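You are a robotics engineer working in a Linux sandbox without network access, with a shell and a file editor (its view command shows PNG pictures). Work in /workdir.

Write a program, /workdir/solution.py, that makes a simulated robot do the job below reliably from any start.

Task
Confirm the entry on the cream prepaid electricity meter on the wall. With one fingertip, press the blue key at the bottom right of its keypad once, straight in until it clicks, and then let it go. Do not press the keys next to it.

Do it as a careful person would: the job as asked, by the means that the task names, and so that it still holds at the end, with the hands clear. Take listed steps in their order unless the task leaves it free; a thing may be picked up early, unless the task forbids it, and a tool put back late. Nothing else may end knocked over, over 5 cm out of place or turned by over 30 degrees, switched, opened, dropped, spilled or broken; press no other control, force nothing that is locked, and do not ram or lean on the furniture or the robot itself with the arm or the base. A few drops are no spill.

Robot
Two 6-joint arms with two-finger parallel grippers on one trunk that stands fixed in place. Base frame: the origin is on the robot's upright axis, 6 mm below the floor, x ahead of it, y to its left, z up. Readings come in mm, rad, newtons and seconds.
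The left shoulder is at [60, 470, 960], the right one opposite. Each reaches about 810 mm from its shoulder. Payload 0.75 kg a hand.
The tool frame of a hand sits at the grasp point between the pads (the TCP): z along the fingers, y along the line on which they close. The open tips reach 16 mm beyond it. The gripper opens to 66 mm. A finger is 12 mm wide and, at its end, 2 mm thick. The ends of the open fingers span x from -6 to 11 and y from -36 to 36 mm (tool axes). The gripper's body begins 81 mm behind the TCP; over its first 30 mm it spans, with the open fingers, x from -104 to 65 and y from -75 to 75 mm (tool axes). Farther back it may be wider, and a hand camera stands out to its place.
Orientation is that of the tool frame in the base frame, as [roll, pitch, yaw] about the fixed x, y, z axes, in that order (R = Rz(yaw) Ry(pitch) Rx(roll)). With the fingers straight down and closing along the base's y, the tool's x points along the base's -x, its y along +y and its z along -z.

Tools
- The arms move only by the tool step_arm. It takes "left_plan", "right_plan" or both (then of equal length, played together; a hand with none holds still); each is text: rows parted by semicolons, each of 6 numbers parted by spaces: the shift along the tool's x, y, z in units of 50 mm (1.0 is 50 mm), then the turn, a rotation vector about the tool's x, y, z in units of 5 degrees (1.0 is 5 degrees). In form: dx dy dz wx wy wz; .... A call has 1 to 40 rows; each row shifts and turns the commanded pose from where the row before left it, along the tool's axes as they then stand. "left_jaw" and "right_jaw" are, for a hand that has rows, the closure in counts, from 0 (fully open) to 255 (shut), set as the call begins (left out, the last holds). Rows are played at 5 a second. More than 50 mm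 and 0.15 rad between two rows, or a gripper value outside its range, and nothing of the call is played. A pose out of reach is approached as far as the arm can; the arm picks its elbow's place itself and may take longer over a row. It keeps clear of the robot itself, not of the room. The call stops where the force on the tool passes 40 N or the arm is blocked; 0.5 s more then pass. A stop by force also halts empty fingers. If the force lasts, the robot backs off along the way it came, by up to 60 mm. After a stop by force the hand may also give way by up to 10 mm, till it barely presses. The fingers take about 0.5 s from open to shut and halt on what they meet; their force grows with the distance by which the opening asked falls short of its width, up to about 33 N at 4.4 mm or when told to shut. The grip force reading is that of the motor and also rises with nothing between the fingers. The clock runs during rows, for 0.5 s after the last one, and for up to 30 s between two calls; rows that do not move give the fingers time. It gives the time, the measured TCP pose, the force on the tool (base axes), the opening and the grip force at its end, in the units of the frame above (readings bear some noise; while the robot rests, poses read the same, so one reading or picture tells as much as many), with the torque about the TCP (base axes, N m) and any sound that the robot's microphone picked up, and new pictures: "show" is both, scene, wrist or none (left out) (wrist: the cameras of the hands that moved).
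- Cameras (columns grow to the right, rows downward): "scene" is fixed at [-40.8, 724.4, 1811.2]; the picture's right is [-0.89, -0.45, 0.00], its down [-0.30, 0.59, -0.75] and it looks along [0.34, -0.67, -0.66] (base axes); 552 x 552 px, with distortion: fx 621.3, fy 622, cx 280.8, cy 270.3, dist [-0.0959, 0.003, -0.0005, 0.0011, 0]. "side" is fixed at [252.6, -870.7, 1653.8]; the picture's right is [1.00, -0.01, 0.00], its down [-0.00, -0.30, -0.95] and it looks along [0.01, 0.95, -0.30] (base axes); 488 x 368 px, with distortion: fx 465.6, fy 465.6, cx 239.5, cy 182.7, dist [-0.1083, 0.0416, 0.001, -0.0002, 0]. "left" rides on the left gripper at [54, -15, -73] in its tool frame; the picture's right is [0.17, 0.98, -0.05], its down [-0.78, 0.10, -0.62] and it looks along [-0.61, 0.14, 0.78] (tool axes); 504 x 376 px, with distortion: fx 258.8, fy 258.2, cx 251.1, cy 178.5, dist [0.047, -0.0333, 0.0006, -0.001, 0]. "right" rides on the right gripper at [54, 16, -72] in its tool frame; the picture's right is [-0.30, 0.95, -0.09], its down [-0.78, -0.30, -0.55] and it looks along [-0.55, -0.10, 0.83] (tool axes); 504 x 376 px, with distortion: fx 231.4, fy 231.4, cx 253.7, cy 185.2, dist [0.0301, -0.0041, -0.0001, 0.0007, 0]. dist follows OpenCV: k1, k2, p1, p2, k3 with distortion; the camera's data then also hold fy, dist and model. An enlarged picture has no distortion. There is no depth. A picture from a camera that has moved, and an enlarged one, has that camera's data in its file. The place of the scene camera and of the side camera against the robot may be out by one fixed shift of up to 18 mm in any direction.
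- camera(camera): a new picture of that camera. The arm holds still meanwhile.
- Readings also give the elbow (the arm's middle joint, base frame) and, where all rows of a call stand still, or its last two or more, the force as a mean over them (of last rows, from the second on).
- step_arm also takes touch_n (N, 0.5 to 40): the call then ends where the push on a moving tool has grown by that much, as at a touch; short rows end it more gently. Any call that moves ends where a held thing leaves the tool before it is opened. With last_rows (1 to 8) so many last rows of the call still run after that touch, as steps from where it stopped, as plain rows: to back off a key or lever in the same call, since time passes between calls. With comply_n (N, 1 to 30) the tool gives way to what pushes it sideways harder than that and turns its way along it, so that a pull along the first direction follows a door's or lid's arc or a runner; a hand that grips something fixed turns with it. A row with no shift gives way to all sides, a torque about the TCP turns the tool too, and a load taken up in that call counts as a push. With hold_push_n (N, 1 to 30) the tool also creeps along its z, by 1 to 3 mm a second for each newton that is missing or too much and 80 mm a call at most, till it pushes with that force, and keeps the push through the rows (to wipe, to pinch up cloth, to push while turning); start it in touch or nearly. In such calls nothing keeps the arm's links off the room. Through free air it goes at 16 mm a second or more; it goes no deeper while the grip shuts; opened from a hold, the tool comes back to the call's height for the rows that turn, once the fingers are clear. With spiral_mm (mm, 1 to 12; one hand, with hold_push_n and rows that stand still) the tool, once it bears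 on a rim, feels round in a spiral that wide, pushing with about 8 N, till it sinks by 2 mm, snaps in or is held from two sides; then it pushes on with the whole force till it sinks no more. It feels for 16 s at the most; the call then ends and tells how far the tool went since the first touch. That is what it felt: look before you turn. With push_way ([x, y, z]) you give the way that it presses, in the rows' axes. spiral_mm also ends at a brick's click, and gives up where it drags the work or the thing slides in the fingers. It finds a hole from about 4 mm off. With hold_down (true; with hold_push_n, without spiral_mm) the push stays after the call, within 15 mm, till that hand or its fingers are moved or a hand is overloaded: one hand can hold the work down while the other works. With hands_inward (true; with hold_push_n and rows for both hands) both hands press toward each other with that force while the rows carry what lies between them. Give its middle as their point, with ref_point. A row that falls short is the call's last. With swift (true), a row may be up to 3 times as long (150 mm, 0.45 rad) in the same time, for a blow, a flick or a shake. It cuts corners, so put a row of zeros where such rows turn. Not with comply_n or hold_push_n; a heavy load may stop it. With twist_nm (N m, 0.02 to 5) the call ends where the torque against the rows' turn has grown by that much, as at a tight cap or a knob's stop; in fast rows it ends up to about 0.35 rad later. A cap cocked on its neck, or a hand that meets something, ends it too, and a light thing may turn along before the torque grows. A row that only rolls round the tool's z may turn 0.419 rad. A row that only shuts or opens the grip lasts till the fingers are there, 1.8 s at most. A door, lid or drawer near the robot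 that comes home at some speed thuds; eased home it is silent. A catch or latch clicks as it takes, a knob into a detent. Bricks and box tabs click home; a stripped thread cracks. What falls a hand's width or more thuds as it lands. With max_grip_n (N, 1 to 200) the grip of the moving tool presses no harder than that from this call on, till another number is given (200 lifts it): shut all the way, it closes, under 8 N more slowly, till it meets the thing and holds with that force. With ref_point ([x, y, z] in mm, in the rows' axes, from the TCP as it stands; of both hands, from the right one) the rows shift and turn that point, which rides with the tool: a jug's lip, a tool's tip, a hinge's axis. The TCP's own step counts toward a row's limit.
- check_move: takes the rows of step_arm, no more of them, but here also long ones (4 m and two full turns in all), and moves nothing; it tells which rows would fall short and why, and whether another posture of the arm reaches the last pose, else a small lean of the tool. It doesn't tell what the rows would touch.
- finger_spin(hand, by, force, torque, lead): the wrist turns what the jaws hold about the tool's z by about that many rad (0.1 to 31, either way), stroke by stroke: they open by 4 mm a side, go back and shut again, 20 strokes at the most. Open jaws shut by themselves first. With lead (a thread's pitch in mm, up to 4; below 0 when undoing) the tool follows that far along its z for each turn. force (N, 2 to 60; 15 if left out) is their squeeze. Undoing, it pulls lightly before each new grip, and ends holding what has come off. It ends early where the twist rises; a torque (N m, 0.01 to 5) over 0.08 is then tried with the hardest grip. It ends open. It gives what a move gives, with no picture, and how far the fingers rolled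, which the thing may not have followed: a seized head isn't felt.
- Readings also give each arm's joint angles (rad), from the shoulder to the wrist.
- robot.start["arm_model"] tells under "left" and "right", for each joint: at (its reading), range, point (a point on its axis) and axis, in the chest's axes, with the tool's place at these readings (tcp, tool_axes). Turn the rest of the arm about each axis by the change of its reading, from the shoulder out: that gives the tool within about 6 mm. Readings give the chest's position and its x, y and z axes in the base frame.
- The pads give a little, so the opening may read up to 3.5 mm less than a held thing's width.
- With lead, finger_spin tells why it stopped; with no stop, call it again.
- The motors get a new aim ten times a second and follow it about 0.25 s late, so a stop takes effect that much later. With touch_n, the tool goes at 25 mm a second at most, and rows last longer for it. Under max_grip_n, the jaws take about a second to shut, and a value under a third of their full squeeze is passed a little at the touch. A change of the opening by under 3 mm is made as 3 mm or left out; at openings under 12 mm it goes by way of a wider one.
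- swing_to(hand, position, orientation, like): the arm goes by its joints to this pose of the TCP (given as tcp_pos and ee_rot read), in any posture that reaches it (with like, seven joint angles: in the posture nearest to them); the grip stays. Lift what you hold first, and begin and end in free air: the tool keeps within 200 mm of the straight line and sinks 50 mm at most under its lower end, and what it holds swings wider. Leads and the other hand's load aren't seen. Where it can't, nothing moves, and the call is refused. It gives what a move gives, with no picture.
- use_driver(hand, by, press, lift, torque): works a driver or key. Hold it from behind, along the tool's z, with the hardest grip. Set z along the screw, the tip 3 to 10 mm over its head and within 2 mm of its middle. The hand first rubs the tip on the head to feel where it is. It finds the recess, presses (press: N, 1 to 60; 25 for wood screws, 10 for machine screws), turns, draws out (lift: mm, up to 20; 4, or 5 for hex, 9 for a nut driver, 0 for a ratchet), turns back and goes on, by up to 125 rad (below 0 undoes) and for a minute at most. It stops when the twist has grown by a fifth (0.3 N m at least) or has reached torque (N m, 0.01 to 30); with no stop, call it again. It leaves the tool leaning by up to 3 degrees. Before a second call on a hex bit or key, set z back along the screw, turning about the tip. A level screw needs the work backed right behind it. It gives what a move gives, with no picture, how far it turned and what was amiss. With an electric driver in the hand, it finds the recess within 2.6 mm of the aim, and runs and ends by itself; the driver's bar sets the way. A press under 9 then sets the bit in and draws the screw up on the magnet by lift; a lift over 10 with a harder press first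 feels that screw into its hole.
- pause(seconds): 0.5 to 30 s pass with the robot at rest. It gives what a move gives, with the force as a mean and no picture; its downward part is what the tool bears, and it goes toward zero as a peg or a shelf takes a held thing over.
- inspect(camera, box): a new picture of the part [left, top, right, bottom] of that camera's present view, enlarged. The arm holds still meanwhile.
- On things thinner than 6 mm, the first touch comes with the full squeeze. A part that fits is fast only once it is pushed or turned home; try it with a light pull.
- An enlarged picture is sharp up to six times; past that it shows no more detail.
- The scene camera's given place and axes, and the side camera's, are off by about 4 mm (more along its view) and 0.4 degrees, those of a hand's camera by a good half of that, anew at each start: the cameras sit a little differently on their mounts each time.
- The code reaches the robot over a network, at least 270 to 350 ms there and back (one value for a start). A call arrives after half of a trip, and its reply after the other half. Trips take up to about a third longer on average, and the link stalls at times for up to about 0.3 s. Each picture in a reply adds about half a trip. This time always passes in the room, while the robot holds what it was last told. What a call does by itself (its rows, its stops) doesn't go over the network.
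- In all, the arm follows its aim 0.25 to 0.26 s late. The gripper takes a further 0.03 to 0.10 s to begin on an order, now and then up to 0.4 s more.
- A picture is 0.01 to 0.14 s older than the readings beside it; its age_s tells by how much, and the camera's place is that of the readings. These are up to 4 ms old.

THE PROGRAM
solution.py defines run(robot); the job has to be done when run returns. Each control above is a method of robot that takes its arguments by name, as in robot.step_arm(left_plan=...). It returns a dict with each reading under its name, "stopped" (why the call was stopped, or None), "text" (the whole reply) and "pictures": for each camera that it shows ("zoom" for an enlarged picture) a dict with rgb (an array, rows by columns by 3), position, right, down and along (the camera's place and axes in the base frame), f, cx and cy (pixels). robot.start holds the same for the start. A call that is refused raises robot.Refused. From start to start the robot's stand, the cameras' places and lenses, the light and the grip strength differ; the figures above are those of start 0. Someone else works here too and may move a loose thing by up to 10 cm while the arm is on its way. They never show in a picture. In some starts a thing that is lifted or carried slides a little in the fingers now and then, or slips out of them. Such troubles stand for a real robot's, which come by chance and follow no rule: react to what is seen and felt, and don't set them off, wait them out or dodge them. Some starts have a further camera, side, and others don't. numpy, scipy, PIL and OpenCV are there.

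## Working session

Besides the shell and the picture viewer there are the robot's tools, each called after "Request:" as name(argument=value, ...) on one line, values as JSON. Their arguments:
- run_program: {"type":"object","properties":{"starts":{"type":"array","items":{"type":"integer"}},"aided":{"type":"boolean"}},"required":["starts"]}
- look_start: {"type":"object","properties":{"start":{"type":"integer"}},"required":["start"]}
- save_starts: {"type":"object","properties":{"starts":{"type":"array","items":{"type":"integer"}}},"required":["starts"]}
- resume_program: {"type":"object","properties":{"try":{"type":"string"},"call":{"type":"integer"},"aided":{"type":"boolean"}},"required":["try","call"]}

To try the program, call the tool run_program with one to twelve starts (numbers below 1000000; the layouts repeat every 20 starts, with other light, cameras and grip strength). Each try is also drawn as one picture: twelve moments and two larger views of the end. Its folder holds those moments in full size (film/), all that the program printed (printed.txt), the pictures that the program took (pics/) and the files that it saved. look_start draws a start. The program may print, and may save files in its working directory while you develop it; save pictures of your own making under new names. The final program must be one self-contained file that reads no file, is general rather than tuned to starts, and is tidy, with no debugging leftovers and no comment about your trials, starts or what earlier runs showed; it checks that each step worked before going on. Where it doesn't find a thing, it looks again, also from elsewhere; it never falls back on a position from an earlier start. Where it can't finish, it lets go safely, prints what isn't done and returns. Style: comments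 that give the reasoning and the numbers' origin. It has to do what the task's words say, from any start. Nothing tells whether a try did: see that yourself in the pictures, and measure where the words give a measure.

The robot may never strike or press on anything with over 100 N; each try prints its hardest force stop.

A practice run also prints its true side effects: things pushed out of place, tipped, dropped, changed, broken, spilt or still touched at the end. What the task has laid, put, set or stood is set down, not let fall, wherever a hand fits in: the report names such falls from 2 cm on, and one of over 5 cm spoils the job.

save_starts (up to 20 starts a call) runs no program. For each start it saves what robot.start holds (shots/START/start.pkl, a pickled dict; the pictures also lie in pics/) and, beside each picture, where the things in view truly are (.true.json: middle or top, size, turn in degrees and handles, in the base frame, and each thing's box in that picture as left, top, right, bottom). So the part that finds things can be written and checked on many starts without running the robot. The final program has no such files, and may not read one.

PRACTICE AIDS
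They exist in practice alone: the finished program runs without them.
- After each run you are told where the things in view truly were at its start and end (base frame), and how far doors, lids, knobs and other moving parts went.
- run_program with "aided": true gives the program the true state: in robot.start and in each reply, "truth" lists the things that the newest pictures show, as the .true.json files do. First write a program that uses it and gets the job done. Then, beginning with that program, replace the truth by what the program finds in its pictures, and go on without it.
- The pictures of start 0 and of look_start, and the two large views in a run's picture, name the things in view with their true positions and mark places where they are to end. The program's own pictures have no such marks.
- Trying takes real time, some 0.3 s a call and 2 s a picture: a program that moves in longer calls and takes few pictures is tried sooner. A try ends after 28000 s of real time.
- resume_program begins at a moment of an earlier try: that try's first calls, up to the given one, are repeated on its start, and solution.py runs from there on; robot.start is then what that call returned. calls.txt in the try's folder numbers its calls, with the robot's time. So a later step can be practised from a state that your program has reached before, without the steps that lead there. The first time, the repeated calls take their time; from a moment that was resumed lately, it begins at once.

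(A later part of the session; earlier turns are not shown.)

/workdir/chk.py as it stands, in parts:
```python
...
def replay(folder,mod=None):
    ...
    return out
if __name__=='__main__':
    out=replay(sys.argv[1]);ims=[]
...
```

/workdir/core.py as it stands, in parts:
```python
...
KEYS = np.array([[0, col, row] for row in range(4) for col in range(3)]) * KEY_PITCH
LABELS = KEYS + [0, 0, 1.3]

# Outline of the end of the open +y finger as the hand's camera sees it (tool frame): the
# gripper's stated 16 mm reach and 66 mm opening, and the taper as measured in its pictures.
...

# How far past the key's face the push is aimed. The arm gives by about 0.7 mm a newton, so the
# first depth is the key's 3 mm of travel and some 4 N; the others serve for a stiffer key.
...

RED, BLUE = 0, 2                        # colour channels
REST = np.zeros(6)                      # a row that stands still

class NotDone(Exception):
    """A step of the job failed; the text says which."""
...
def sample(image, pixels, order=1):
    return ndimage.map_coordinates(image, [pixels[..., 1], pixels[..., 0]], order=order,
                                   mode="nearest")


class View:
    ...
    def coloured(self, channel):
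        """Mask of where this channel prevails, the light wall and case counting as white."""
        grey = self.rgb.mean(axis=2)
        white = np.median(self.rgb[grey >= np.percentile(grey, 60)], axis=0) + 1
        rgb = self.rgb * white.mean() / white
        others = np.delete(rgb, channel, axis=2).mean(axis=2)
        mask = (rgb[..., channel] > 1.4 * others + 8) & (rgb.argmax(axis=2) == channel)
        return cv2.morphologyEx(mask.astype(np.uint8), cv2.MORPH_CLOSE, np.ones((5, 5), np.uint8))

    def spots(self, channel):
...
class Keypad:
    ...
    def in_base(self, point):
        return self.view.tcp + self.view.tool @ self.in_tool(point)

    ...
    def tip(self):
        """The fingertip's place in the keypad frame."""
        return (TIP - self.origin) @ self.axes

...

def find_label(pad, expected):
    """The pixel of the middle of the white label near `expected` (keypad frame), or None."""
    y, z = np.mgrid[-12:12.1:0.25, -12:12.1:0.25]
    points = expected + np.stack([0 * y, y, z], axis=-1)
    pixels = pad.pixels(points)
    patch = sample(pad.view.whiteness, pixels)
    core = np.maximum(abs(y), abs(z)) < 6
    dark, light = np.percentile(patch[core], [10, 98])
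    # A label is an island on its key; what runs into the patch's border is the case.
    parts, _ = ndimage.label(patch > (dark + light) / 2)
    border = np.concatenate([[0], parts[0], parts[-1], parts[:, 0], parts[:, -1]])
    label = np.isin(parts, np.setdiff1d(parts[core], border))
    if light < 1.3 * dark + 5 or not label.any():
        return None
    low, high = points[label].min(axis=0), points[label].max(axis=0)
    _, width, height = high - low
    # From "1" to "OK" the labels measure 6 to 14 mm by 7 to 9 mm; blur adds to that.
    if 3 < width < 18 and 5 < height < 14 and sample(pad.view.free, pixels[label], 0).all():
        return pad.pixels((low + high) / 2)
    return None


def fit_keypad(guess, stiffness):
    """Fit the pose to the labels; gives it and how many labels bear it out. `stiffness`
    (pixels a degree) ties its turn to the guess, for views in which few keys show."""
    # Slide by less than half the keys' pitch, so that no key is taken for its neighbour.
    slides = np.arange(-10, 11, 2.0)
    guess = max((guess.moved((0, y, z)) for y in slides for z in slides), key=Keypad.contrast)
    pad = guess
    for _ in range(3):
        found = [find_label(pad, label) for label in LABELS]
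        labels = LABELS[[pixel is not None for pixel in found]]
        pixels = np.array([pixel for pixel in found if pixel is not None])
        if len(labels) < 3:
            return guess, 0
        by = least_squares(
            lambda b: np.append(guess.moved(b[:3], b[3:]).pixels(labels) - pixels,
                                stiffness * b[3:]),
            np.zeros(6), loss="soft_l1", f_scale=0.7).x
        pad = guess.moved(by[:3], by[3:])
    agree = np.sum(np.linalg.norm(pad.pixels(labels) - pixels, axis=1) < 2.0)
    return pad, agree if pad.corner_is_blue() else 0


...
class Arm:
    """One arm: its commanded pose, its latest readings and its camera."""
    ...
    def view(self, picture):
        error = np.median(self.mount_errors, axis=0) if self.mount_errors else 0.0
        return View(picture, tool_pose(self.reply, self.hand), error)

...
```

View /workdir/chk108.png

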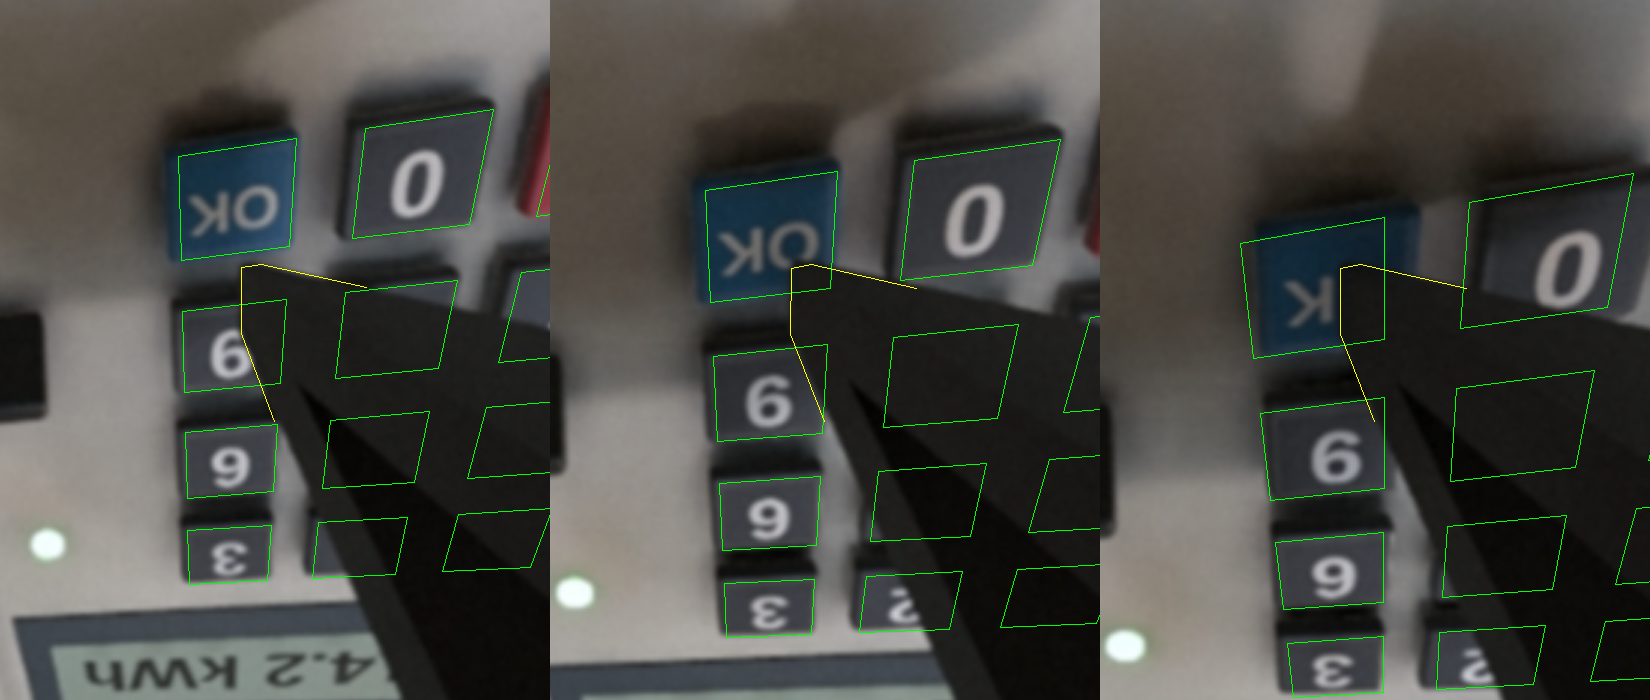

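```bash
cd /workdir && cat > wid.py <<'EOF'
import glob,core,numpy as np,collections
from chk import *
from multiprocessing import Pool
src=open('core.py').read()
def widths(pad):
    res=[]
    for i,expected in enumerate(LABELS):
        y, z = np.mgrid[-12:12.1:0.25, -12:12.1:0.25]
        points = expected + np.stack([0 * y, y, z], axis=-1)
        pixels = pad.pixels(points)
        patch = sample(pad.view.whiteness, pixels)
        core = np.maximum(abs(y), abs(z)) < 6
        dark, light = np.percentile(patch[core], [10, 98])
        parts, _ = ndimage.label(patch > (dark + light) / 2)
        border = np.concatenate([[0], parts[0], parts[-1], parts[:, 0], parts[:, -1]])
        label = np.isin(parts, np.setdiff1d(parts[core], border))
        if find_label(pad,expected) is None: continue
        low, high = points[label].min(axis=0), points[label].max(axis=0)
        res.append((i,pad.tip()[0],*(high-low)[1:],*((low+high)/2-expected)[1:]))
    return res
def job(f):
    return [w for v,p in replay(f) if p for w in widths(p)]
if __name__=='__main__':
    W=np.array(sum(Pool(8).map(job,sorted(glob.glob('runs/00[567]_*'))),[]))
    for i in range(12):
        w=W[W[:,0]==i]
        print(i,len(w),'w',np.percentile(w[:,2],[0,2,10,50,98,100]),'h',np.percentile(w[:,3],[0,2,50,98,100]),'off',np.median(w[:,4:],axis=0).round(2),w[:,4:].std(axis=0))
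EOF
nproc; time python wid.py
```

```text
2
0 109 w [ 5.8 13.  13.2 13.5 14.  14.2] h [6.8 6.8 7.2 7.5 7.8] off [ 0. -0.] [0.2 0.1]
1 112 w [6.5 6.8 6.8 7.  7.9 8.2] h [10.  10.  10.4 11.  11.2] off [ 0.  -0.1] [0.1 0.1]
2 134 w [8.5 8.5 8.5 8.8 9.2 9.2] h [8.  8.5 8.8 9.  9. ] off [0.  0.1] [0.1 0.1]
3 132 w [6.8 7.  7.  7.  8.  8.5] h [ 9.7 10.  10.5 11.  11.2] off [ 0. -0.] [0.2 0.1]
4 41 w [7.  7.  7.  7.5 8.  8. ] h [10.2 10.2 10.7 11.2 11.2] off [ 0.  -0.1] [0.1 0.1]
5 42 w [6.5 6.5 6.8 7.  7.6 8. ] h [10.2 10.2 10.7 11.5 11.7] off [ 0.  -0.1] [0.1 0.1]
6 147 w [6.8 6.8 7.  7.  8.  8. ] h [10.  10.  10.5 11.  11. ] off [0. 0.] [0.1 0.1]
7 70 w [6.8 6.8 6.8 7.2 8.  8.5] h [10.2 10.2 10.8 11.4 11.5] off [-0.1  0. ] [0.1 0.1]
8 36 w [7.  7.3 7.5 7.8 8.1 8.2] h [ 9.8  9.9 10.4 10.6 10.8] off [0.1 0. ] [0.1 0.1]
9 134 w [6.5 6.8 6.8 7.  7.3 7.8] h [10.  10.  10.8 12.  12.2] off [0.  0.1] [0.1 0.1]
10 96 w [6.5 6.7 6.8 7.  7.5 7.5] h [10.  10.2 10.8 11.8 12. ] off [ 0.1 -0.1] [0.1 0.1]
11 42 w [3.2 3.7 5.8 6.2 6.8 7.2] h [ 5.8  6.4 10.8 12.  12. ] off [ 0.  -0.1] [0.1 0.3]
real	0m25.391s
user	0m47.809s
sys	0m1.673s
```

```bash
cd /workdir && python - <<'EOF'
s=open('core.py').read()
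s=s.replace('''LABELS = KEYS + [0, 0, 1.3]
''','''LABELS = KEYS + [0, 0, 1.3]
LABEL_WIDTHS = [13.5, 7.0, 9.0] + [7.0] * 9     # "OK", "0", the back arrow, "9" to "1"
''')
s=s.replace('''def find_label(pad, expected):
    """The pixel of the middle of the white label near `expected` (keypad frame), or None."""''','''def find_label(pad, expected, full_width):
    """The pixel of the middle of the white label near `expected` (keypad frame), or None
    unless all of it shows: a label that the finger half hides has its middle elsewhere."""''')
s=s.replace('''    # From "1" to "OK" the labels measure 6 to 14 mm by 7 to 9 mm; blur adds to that.
    if 3 < width < 18 and 5 < height < 14 and sample(pad.view.free, pixels[label], 0).all():
''','''    # The labels are 7 to 11 mm high; blur changes their size by 2 or 3 mm.
    whole = abs(width - full_width) < 3 and 5 < height < 14
    if whole and sample(pad.view.free, pixels[label], 0).all():
''')
s=s.replace("found = [find_label(pad, label) for label in LABELS]","found = [find_label(pad, *label) for label in zip(LABELS, LABEL_WIDTHS)]")
old=s[s.index("# How far past the key's face the push"):s.index("RED, BLUE = 0, 2")]
new='''# How far past the key's face the push is aimed. The soft arm presses 1.5 to 5 N harder for each
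# millimetre, so the first depth is the key's 3 mm of travel and 3 to 10 N; the others serve
# for a stiffer key.
PRESS_DEPTHS = np.arange(5.0, 20.1, 1.5)

'''
s=s.replace(old,new)
open('core.py','w').write(s)
EOF
python chk.py runs/007_start108 chk108.png; python chk.py runs/006_start115 chk115.png
cat > stress.py <<'EOF'
import glob,sys,numpy as np
from chk import *
from multiprocessing import Pool
def mk(blur=0,gain=(1,1,1),noise=0,gamma=1):
    def mod(rgb):
        r=np.random.default_rng(1)
        x=np.asarray(rgb,float)
        if blur: x=ndimage.gaussian_filter(x,(blur,blur,0))
        x=255*(x/255)**gamma*gain+noise*r.standard_normal(x.shape)
        return np.clip(x,0,255).astype(np.uint8)
    return mod
M={'blur1':dict(blur=1.0),'dark':dict(gain=(.5,.5,.5),noise=3),'bright':dict(gain=(1.6,1.6,1.6)),'warm':dict(gain=(1.15,1,.75),noise=3),'cold':dict(gain=(.78,1,1.2),noise=3),'noise':dict(noise=8,blur=.6)}
def job(f):
    base=replay(f);res={'base':''.join('.' if p else 'x' for v,p in base)}
    for k,m in M.items():
        o=replay(f,mk(**m))
        res[k]=''.join('x' if not p else ('?' if not b else str(min(9,int(np.abs(p.tip()-b.tip()).max())))) for (v,p),(_,b) in zip(o,base))
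    return f,res
if __name__=='__main__':
    for f,res in Pool(2).imap(job,sorted(glob.glob(sys.argv[1]))): print(f[5:],res,flush=True)
EOF
time OMP_NUM_THREADS=1 python stress.py 'runs/00[567]_*'
```

```text
[-35.7  -4.   -1.1] [ 0.2 -1.4  1.6]
[-18.4   1.1   0.2] [ 0.  -1.2  1.7]
[-5.4  0.2 -1.3] [ 0.  -1.2  1.7]
[-36.5  -2.   -0.3] [ 2.3 -2.4 -4.2]
[-17.6   1.2  -0. ] [ 2.1 -2.3 -4.3]
[-5.6  0.4 -0.2] [ 2.1 -2.3 -4.3]
005_start10 {'base': '.......', 'blur1': '71000x0', 'dark': '1000000', 'bright': '0000000', 'warm': '2000000', 'cold': '1000000', 'noise': '0000000'}
005_start14 {'base': '......', 'blur1': '000010', 'dark': '000000', 'bright': '000000', 'warm': '000000', 'cold': '000000', 'noise': '000000'}
005_start5 {'base': '......', 'blur1': '100000', 'dark': '000000', 'bright': '000000', 'warm': '000000', 'cold': '000000', 'noise': '000000'}
005_start7 {'base': '.......', 'blur1': '5100000', 'dark': '31xxxx0', 'bright': 'x100000', 'warm': '3100000', 'cold': '1000000', 'noise': '4100000'}
006_start101 {'base': '.......', 'blur1': '1000x00', 'dark': '0xxxxxx', 'bright': 'xxxx00x', 'warm': '0000000', 'cold': '0000000', 'noise': '1000000'}
006_start102 {'base': '.......', 'blur1': '1000100', 'dark': '0000000', 'bright': '0000100', 'warm': '1000000', 'cold': '0000000', 'noise': '1000100'}
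006_start103 {'base': '.......', 'blur1': '2100000', 'dark': '10000x0', 'bright': '0000000', 'warm': '1000000', 'cold': '0000000', 'noise': '1000000'}
006_start104 {'base': '......', 'blur1': '0000x0', 'dark': '000000', 'bright': '010000', 'warm': '000000', 'cold': '000000', 'noise': '0000x0'}
006_start106 {'base': '......', 'blur1': '000000', 'dark': '000000', 'bright': '000000', 'warm': '000000', 'cold': '000000', 'noise': '000000'}
006_start108 {'base': '......', 'blur1': '1000x0', 'dark': '0000x0', 'bright': '0000x0', 'warm': '000000', 'cold': '000000', 'noise': '0000x0'}
006_start109 {'base': '.......', 'blur1': '1000000', 'dark': '00000x0', 'bright': '0000000', 'warm': '1100000', 'cold': '0000000', 'noise': '1000000'}
006_start111 {'base': '.......', 'blur1': '0000000', 'dark': '00000x0', 'bright': '0000000', 'warm': '0000000', 'cold': '0000000', 'noise': '0000000'}
006_start112 {'base': '.......', 'blur1': '0000000', 'dark': '10000x0', 'bright': '0000000', 'warm': '0000000', 'cold': '0000000', 'noise': '2000000'}
006_start113 {'base': '.......', 'blur1': '1000000', 'dark': '0000000', 'bright': '0000000', 'warm': '0000000', 'cold': '0000000', 'noise': '0000000'}
006_start115 {'base': '......', 'blur1': '0000x0', 'dark': '000000', 'bright': '000000', 'warm': '000000', 'cold': '000000', 'noise': '000000'}
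006_start116 {'base': '......', 'blur1': '0000x0', 'dark': '000000', 'bright': 'xxxxxx', 'warm': '000000', 'cold': '0000x0', 'noise': '000000'}
007_start101 {'base': '......', 'blur1': '0000x0', 'dark': '000000', 'bright': '000000', 'warm': '100000', 'cold': '000000', 'noise': '100000'}
007_start102 {'base': '.......', 'blur1': '0000100', 'dark': '0000000', 'bright': '1000000', 'warm': '0000000', 'cold': '0000000', 'noise': '0000100'}
007_start108 {'base': '......', 'blur1': '1000x0', 'dark': '000000', 'bright': '0000x0', 'warm': '000000', 'cold': '000000', 'noise': '0100x0'}
007_start109 {'base': '.......', 'blur1': '4100000', 'dark': '0000000', 'bright': '2100000', 'warm': '1000000', 'cold': '0000000', 'noise': '0000000'}
007_start117 {'base': '......', 'blur1': '000000', 'dark': '000000', 'bright': '000000', 'warm': '000000', 'cold': '000000', 'noise': '000000'}
007_start118 {'base': '......', 'blur1': '000000', 'dark': '000000', 'bright': '000000', 'warm': '000000', 'cold': '000000', 'noise': '000000'}
007_start119 {'base': '......', 'blur1': '000000', 'dark': '000xx0', 'bright': '000000', 'warm': '000000', 'cold': '000000', 'noise': '000000'}
007_start120 {'base': '.......', 'blur1': '1000000', 'dark': '000xxx0', 'bright': '0000000', 'warm': '0000000', 'cold': '0000000', 'noise': '0000000'}
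real	1m58.481s
user	3m44.234s
sys	0m3.209s
```

```bash
cd /workdir && cat > col.py <<'EOF'
import glob,sys,numpy as np
from chk import *
from multiprocessing import Pool
def job(f):
    res=[];ims=[]
    o=replay(f)
    for v,p in o:
        if not p: continue
        grey=v.rgb.mean(axis=2)
        white=np.median(v.rgb[grey>=np.percentile(grey,60)],axis=0)+1
        rgb=v.rgb*white.mean()/white
        def c(kind,i):
            px=p.pixels(p.PROBES[kind,i]);px=px[sample(v.free,px,0)>0]
            return np.array([np.median(sample(rgb[...,k],px)) for k in range(3)]) if len(px) else np.full(3,np.nan)
        res.append((white,c(1,0),c(1,2),c(1,6),c(2,6)))
    return f,np.array(res),[cv2.resize(np.clip(o[i][0].rgb,0,255).astype(np.uint8),(252,188)) for i in (0,-3)]
if __name__=='__main__':
    I=[]
    for f,r,ims in Pool(2).imap(job,sorted(glob.glob(sys.argv[1]))):
        rat=lambda c,k:(c[:,k]/np.delete(c,k,1).mean(1))
        print(f[5:],'white',r[0,0].round(),'blue',r[0,1].round(),r[-2,1].round(),'ratio',rat(r[:,1],2).min().round(2),'red',np.nanmin(rat(r[:2,2],0)).round(2),'grey b',np.nanmax(rat(r[:,3],2)).round(2))
        I.append(np.vstack(ims))
    cv2.imwrite('col.png',np.vstack([np.hstack(I[i:i+8]) for i in range(0,24,8)])[...,::-1])
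EOF
OMP_NUM_THREADS=1 python col.py 'runs/00[567]_*' 2>/dev/null
```

```text
005_start10 white [205. 219. 198.] blue [ 62. 107. 152.] [22. 42. 63.] ratio 1.7 red 2.13 grey b 1.1
005_start14 white [216. 202. 182.] blue [ 68. 104. 153.] [27. 51. 78.] ratio 1.77 red 2.5 grey b 1.11
005_start5 white [211. 208. 190.] blue [ 71. 107. 147.] [22. 47. 71.] ratio 1.63 red 2.27 grey b 1.11
005_start7 white [202. 187. 163.] blue [ 64.  97. 134.] [25. 41. 57.] ratio 1.62 red 2.11 grey b 1.09
006_start101 white [202. 209. 173.] blue [ 47.  82. 109.] [34. 53. 67.] ratio 1.55 red 1.92 grey b 1.09
006_start102 white [190. 190. 168.] blue [ 57.  98. 148.] [25. 42. 64.] ratio 1.68 red 2.26 grey b 1.09
006_start103 white [182. 170. 152.] blue [ 39.  78. 117.] [21. 42. 58.] ratio 1.74 red 2.57 grey b 1.12
006_start104 white [249. 230. 212.] blue [ 74. 118. 158.] [25. 52. 74.] ratio 1.61 red 2.12 grey b 1.11
006_start106 white [196. 211. 191.] blue [ 74. 101. 144.] [26. 42. 60.] ratio 1.63 red 1.95 grey b 1.1
006_start108 white [192. 191. 189.] blue [ 67. 106. 146.] [17. 38. 55.] ratio 1.62 red 1.99 grey b 1.13
006_start109 white [227. 225. 224.] blue [ 61. 113. 167.] [33. 53. 73.] ratio 1.64 red 2.08 grey b 1.1
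006_start111 white [164. 168. 148.] blue [31. 63. 90.] [21. 39. 53.] ratio 1.69 red 2.32 grey b 1.11
006_start112 white [194. 188. 174.] blue [ 47.  82. 130.] [25. 38. 56.] ratio 1.74 red 2.27 grey b 1.13
006_start113 white [193. 189. 179.] blue [ 45.  82. 118.] [32. 51. 71.] ratio 1.67 red 2.34 grey b 1.09
006_start115 white [211. 196. 196.] blue [ 55.  83. 117.] [22. 41. 64.] ratio 1.7 red 2.08 grey b 1.11
006_start116 white [206. 198. 175.] blue [ 58.  90. 122.] [27. 52. 72.] ratio 1.64 red 1.91 grey b 1.1
007_start101 white [231. 213. 196.] blue [ 62.  94. 130.] [24. 47. 70.] ratio 1.68 red 2.12 grey b 1.13
007_start102 white [191. 190. 168.] blue [ 57.  98. 148.] [25. 42. 63.] ratio 1.64 red 2.33 grey b 1.1
007_start108 white [192. 192. 190.] blue [ 66. 106. 146.] [18. 40. 58.] ratio 1.65 red 2.01 grey b 1.13
007_start109 white [226. 225. 223.] blue [ 62. 113. 167.] [32. 53. 74.] ratio 1.63 red 2.05 grey b 1.12
007_start117 white [229. 203. 187.] blue [ 76. 110. 154.] [27. 47. 69.] ratio 1.65 red 2.14 grey b 1.08
007_start118 white [179. 166. 153.] blue [ 53.  90. 128.] [19. 45. 68.] ratio 1.79 red 2.28 grey b 1.12
007_start119 white [151. 163. 152.] blue [ 64.  91. 126.] [24. 41. 60.] ratio 1.61 red 2.02 grey b 1.12
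007_start120 white [181. 180. 159.] blue [ 49.  84. 124.] [25. 39. 53.] ratio 1.6 red 2.27 grey b 1.11
```

View /workdir/col.png

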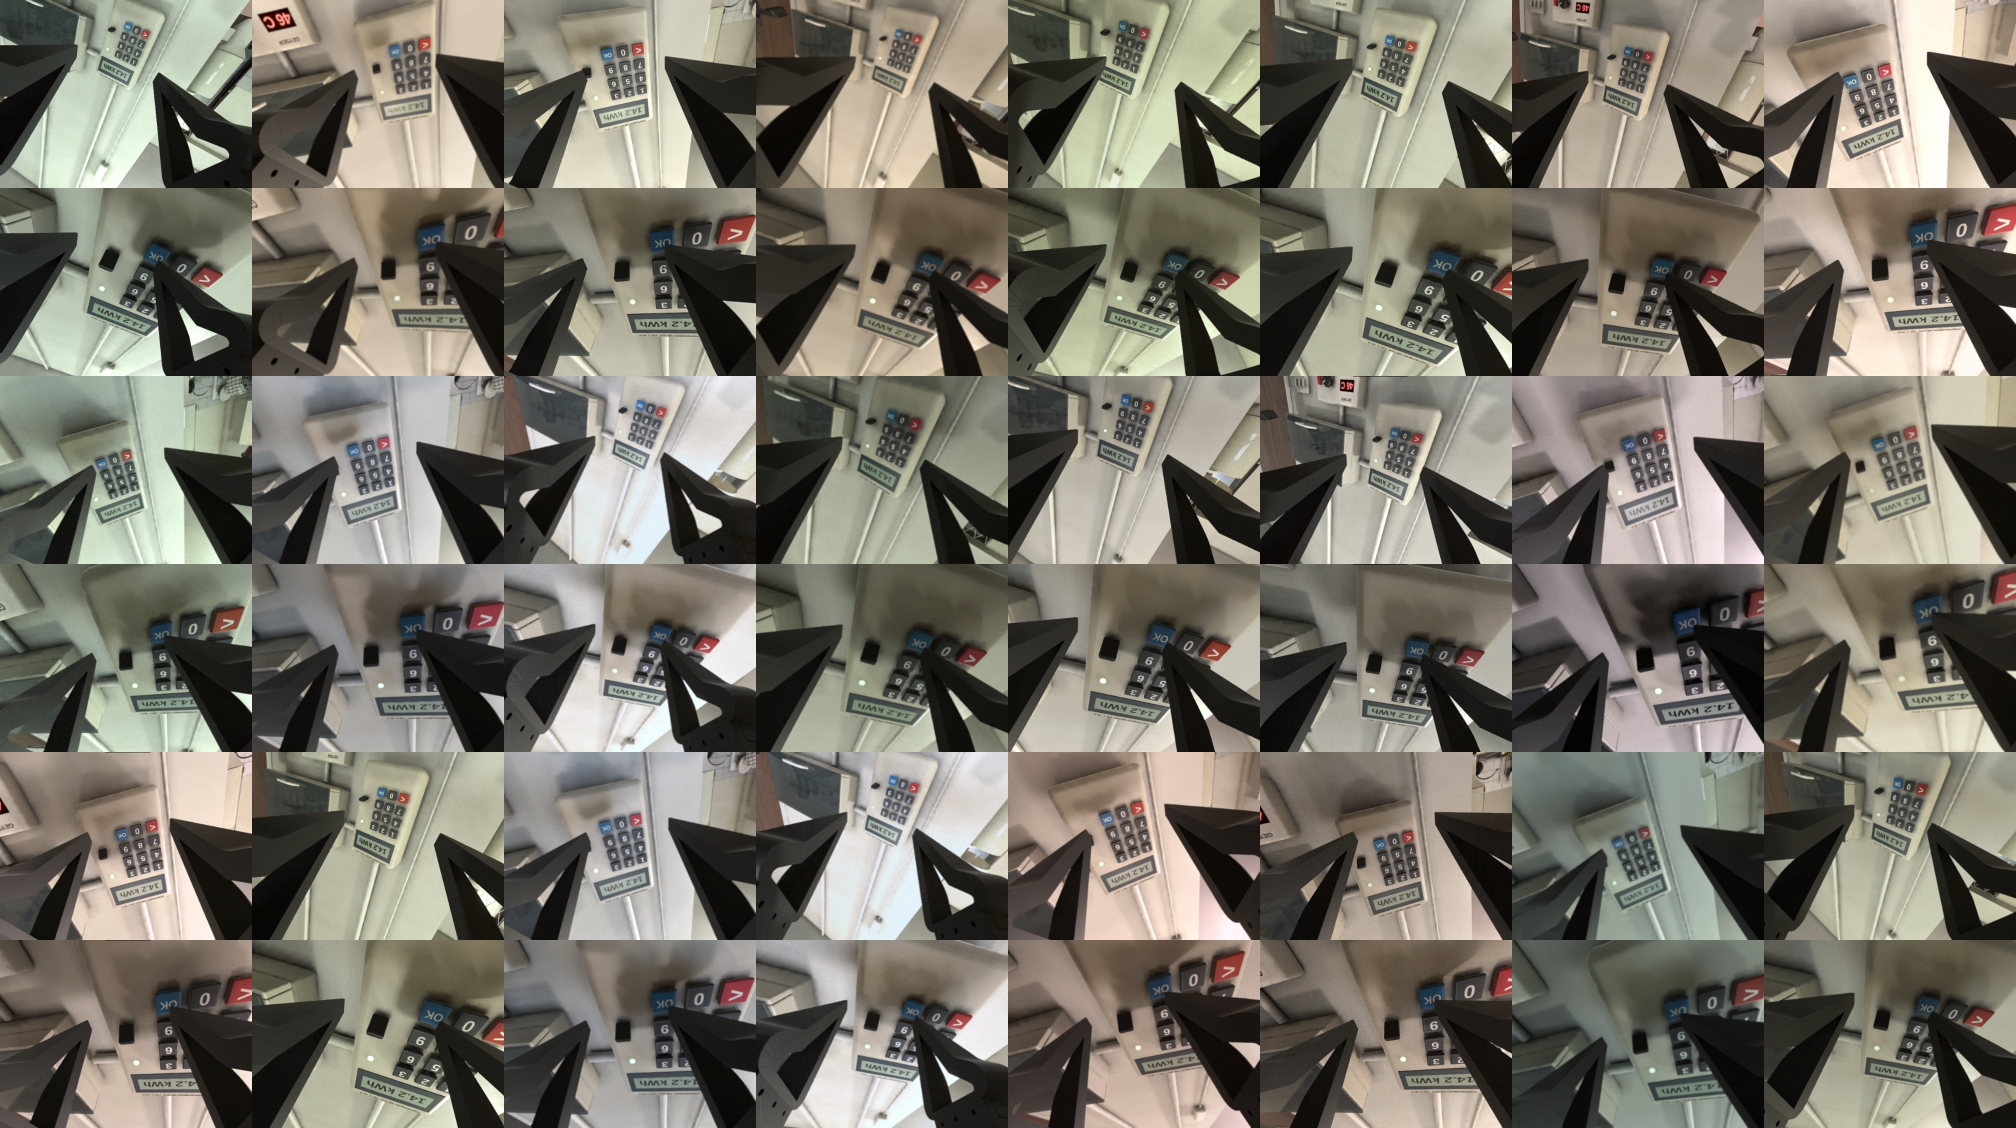

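```bash
cd /workdir && python - <<'EOF'
s=open('core.py').read()
s=s.replace('''RED, BLUE = 0, 2                        # colour channels
''','''# Colour channels, and by what factor each must exceed the other two: halfway between the red
# key (1.9) and the cream case (1.2), and between the blue key (1.55) and the grey ones (1.1).
RED, BLUE = 0, 2
VIVID = {RED: 1.55, BLUE: 1.3}

''')
old=s[s.index("        grey = self.rgb.mean(axis=2)\n        white"):s.index("        return cv2.morphologyEx(mask")]
new='''        pixels = self.rgb[self.rgb.max(axis=2) < 250]       # overexposure hides the colour cast
        grey = pixels.mean(axis=1)
        white = np.median(pixels[grey >= np.percentile(grey, 75)], axis=0) + 1
        rgb = self.rgb * white.mean() / white
        others = np.delete(rgb, channel, axis=2).mean(axis=2)
        mask = (rgb[..., channel] > VIVID[channel] * others + 4) & (rgb.argmax(axis=2) == channel)
'''
s=s.replace(old,new)
open('core.py','w').write(s)
EOF
time OMP_NUM_THREADS=1 python stress.py 'runs/00[567]_*'
```

```text
005_start10 {'base': '.......', 'blur1': '61000x0', 'dark': '0000000', 'bright': '0000000', 'warm': '2000000', 'cold': '1000000', 'noise': 'x000000'}
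005_start14 {'base': '......', 'blur1': '100000', 'dark': '000000', 'bright': '000000', 'warm': '000000', 'cold': '000000', 'noise': '100000'}
005_start5 {'base': '......', 'blur1': '000000', 'dark': '000000', 'bright': '000000', 'warm': '000000', 'cold': '000000', 'noise': '000000'}
005_start7 {'base': '.......', 'blur1': '3000000', 'dark': '1000000', 'bright': '0000000', 'warm': '3100000', 'cold': '2000000', 'noise': '5100000'}
006_start101 {'base': '.......', 'blur1': '1000000', 'dark': '0000000', 'bright': '0000000', 'warm': '0000000', 'cold': '0000000', 'noise': '0000000'}
006_start102 {'base': '.......', 'blur1': '0000100', 'dark': '0000000', 'bright': '0000100', 'warm': '0000000', 'cold': '0000000', 'noise': '0000100'}
006_start103 {'base': '.......', 'blur1': '1000000', 'dark': '0000000', 'bright': '0000000', 'warm': '0000000', 'cold': '0000000', 'noise': '0000000'}
006_start104 {'base': '......', 'blur1': '0000x0', 'dark': '000000', 'bright': '000000', 'warm': '000000', 'cold': '000000', 'noise': '000000'}
006_start106 {'base': '......', 'blur1': '100000', 'dark': '000000', 'bright': '000000', 'warm': '000000', 'cold': '000000', 'noise': 'xxxxxx'}
006_start108 {'base': '......', 'blur1': '1000x0', 'dark': '0000x0', 'bright': '1000x0', 'warm': '000000', 'cold': '000000', 'noise': '0000x0'}
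006_start109 {'base': '.......', 'blur1': '2100000', 'dark': '1000000', 'bright': '0000000', 'warm': '1100000', 'cold': '0000000', 'noise': '2100000'}
006_start111 {'base': '.......', 'blur1': '1000000', 'dark': '0000000', 'bright': '0000000', 'warm': '0000000', 'cold': '1000000', 'noise': 'x100000'}
006_start112 {'base': '.......', 'blur1': '0000000', 'dark': '0000000', 'bright': '1000000', 'warm': '0000000', 'cold': '0000000', 'noise': '1000000'}
006_start113 {'base': '.......', 'blur1': '0000000', 'dark': '0000000', 'bright': '0000000', 'warm': '0000000', 'cold': '0000000', 'noise': '0000000'}
006_start115 {'base': '......', 'blur1': '0000x0', 'dark': '000000', 'bright': '000000', 'warm': '000000', 'cold': '000000', 'noise': '000000'}
006_start116 {'base': '......', 'blur1': '0000x0', 'dark': '000000', 'bright': '0000x0', 'warm': '100000', 'cold': '0000x0', 'noise': '000000'}
007_start101 {'base': '......', 'blur1': '0000x0', 'dark': '000000', 'bright': '000000', 'warm': '000000', 'cold': '000000', 'noise': '000000'}
007_start102 {'base': '.......', 'blur1': '0000100', 'dark': '0000000', 'bright': '0000100', 'warm': '0000000', 'cold': '0000000', 'noise': '1000100'}
007_start108 {'base': '......', 'blur1': '1000x0', 'dark': '000000', 'bright': '000000', 'warm': '000000', 'cold': '000000', 'noise': '0000x0'}
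007_start109 {'base': '.......', 'blur1': '3100000', 'dark': '1000000', 'bright': '1000000', 'warm': '0000000', 'cold': '1000000', 'noise': '0000000'}
007_start117 {'base': '......', 'blur1': '000000', 'dark': '000000', 'bright': '000000', 'warm': '000000', 'cold': '000000', 'noise': '000000'}
007_start118 {'base': '......', 'blur1': '100000', 'dark': '000000', 'bright': '000000', 'warm': '000000', 'cold': '000000', 'noise': '000000'}
007_start119 {'base': '......', 'blur1': '000000', 'dark': '000000', 'bright': '000000', 'warm': '100000', 'cold': '000000', 'noise': '010000'}
007_start120 {'base': '.......', 'blur1': '0000000', 'dark': '0000000', 'bright': '0000000', 'warm': '0000000', 'cold': '0000000', 'noise': '1000000'}
real	1m58.071s
user	3m46.046s
sys	0m3.418s
```

```bash
cd /workdir && python - <<'EOF'
s=open('core.py').read()
s=s.replace('''        return cv2.morphologyEx(mask.astype(np.uint8), cv2.MORPH_CLOSE, np.ones((5, 5), np.uint8))
''','''        # Drop specks of grain, then close the gaps that a key's label leaves.
        return cv2.morphologyEx(cv2.medianBlur(mask.astype(np.uint8), 3), cv2.MORPH_CLOSE,
                                np.ones((5, 5), np.uint8))
''')
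open('core.py','w').write(s)
EOF
time OMP_NUM_THREADS=1 python stress.py 'runs/00[567]_*'
```

```text
005_start10 {'base': '.......', 'blur1': '61000x0', 'dark': '2000000', 'bright': '1000000', 'warm': '1000000', 'cold': '1000000', 'noise': '1000000'}
005_start14 {'base': '......', 'blur1': '100000', 'dark': '000000', 'bright': '000000', 'warm': '000000', 'cold': '000000', 'noise': '000000'}
005_start5 {'base': '......', 'blur1': '100000', 'dark': '000000', 'bright': '000000', 'warm': '000000', 'cold': '000000', 'noise': '000000'}
005_start7 {'base': '.......', 'blur1': '3000000', 'dark': '2000000', 'bright': '0000000', 'warm': '3100000', 'cold': '2000000', 'noise': '5000000'}
006_start101 {'base': '.......', 'blur1': '1000000', 'dark': '0000000', 'bright': '1000000', 'warm': '0000000', 'cold': '1000000', 'noise': '1000000'}
006_start102 {'base': '.......', 'blur1': '1000100', 'dark': '0000000', 'bright': '0000100', 'warm': '0000000', 'cold': '0000000', 'noise': '1000100'}
006_start103 {'base': '.......', 'blur1': '1000000', 'dark': '0000000', 'bright': '0000000', 'warm': '0000000', 'cold': '1000000', 'noise': '1000000'}
006_start104 {'base': '......', 'blur1': '0000x0', 'dark': '000000', 'bright': '000000', 'warm': '000000', 'cold': '000000', 'noise': '000000'}
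006_start106 {'base': '......', 'blur1': '000000', 'dark': '000000', 'bright': '000000', 'warm': '000000', 'cold': '000000', 'noise': '000000'}
006_start108 {'base': '......', 'blur1': '1000x0', 'dark': '0000x0', 'bright': '0000x0', 'warm': '000000', 'cold': '000000', 'noise': '0000x0'}
006_start109 {'base': '.......', 'blur1': '1000000', 'dark': '0000000', 'bright': '0000000', 'warm': '1100000', 'cold': '0000000', 'noise': '1000000'}
006_start111 {'base': '.......', 'blur1': '1100000', 'dark': '0000000', 'bright': '0000000', 'warm': '0000000', 'cold': '1000000', 'noise': '0000000'}
006_start112 {'base': '.......', 'blur1': '0000000', 'dark': '0000000', 'bright': '0000000', 'warm': '1000000', 'cold': '0000000', 'noise': '1000000'}
006_start113 {'base': '.......', 'blur1': '2000000', 'dark': '0000000', 'bright': '0000000', 'warm': '0000000', 'cold': '0000000', 'noise': '0000000'}
006_start115 {'base': '......', 'blur1': '0000x0', 'dark': '000000', 'bright': '100000', 'warm': '000000', 'cold': '000000', 'noise': '000000'}
006_start116 {'base': '......', 'blur1': '0000x0', 'dark': '100000', 'bright': '0000x0', 'warm': '100000', 'cold': '0000x0', 'noise': '000000'}
007_start101 {'base': '......', 'blur1': '0000x0', 'dark': '000000', 'bright': '000000', 'warm': '000000', 'cold': '000000', 'noise': '000000'}
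007_start102 {'base': '.......', 'blur1': '0000100', 'dark': '0000000', 'bright': '0000100', 'warm': '0000000', 'cold': '0000000', 'noise': '1000100'}
007_start108 {'base': '......', 'blur1': '1000x0', 'dark': '000000', 'bright': '0000x0', 'warm': '000000', 'cold': '000000', 'noise': '0000x0'}
007_start109 {'base': '.......', 'blur1': '3100000', 'dark': '1000000', 'bright': '2000000', 'warm': '1000000', 'cold': '1000000', 'noise': '0000000'}
007_start117 {'base': '......', 'blur1': '000000', 'dark': '000000', 'bright': '000000', 'warm': '000000', 'cold': '000000', 'noise': '000000'}
007_start118 {'base': '......', 'blur1': '000000', 'dark': '000000', 'bright': '000000', 'warm': '000000', 'cold': '000000', 'noise': '000000'}
007_start119 {'base': '......', 'blur1': '000000', 'dark': '100000', 'bright': '000000', 'warm': '000000', 'cold': '100000', 'noise': '000000'}
007_start120 {'base': '.......', 'blur1': '1000000', 'dark': '0000000', 'bright': '0000000', 'warm': '0000000', 'cold': '0000000', 'noise': '0000000'}
real	2m0.254s
user	3m47.953s
sys	0m3.562s
```

```bash
cd /workdir && cat > dev2.py <<'EOF'

_S={'looks':0,'zoom':False,'lineups':0,'presses':0,'face':0}
_lf=Arm.look_from;_en=Arm.enlarge;_fk=find_keypad;_lu=line_up;_p2=press;_face=face_keypad
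def _a(self,*a,**k):
    _S['looks']+=1;_S['zoom']=False;return _lf(self,*a,**k)
def _b(self,*a,**k):
    _S['zoom']=True;return _en(self,*a,**k)
Arm.look_from=_a;Arm.enlarge=_b
def find_keypad(v):
    p=_fk(v)
    print('look',_S['looks'],'zoom' if _S['zoom'] else 'plain',p.in_base(KEYS[0]) if p else None)
    if _S['looks']<10 or (_S['looks']==10 and not _S['zoom']) or _S['looks'] in (11,12): return None
    return p
def line_up(arm,pad,lean):
    p=_lu(arm,pad,lean);_S['lineups']+=1
    if _S['lineups']==1: raise NotDone('forced')
    return p
def press(arm,pad):
    global PRESS_DEPTHS
    _S['presses']+=1;keep=PRESS_DEPTHS
    if _S['presses']==1: PRESS_DEPTHS=[-4,-3]
    try: return _p2(arm,pad)
    finally: PRESS_DEPTHS=keep
EOF
cat core.py dev.py dev2.py > solution.py && python -c "import solution"; python - <<'EOF'
import json,glob
for s in range(20):
    for f in glob.glob(f'/workdir/shots/{s}/pics/*scene*.true.json')+glob.glob(f'/workdir/shots/{s}/*scene*.true.json'):
        t=json.load(open(f)); t=t if isinstance(t,list) else t.get('things',t)
        print(s,[x.get('middle') for x in t if 'enter' in x.get('name','')]);break
EOF
```

```text
0 [None]
1 [None]
2 [None]
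3 [None]
4 [None]
5 [None]
6 [None]
7 [None]
8 [None]
9 [None]
10 [None]
11 [None]
12 [None]
13 [None]
14 [None]
15 [None]
16 [None]
17 [None]
18 [None]
19 [None]
```

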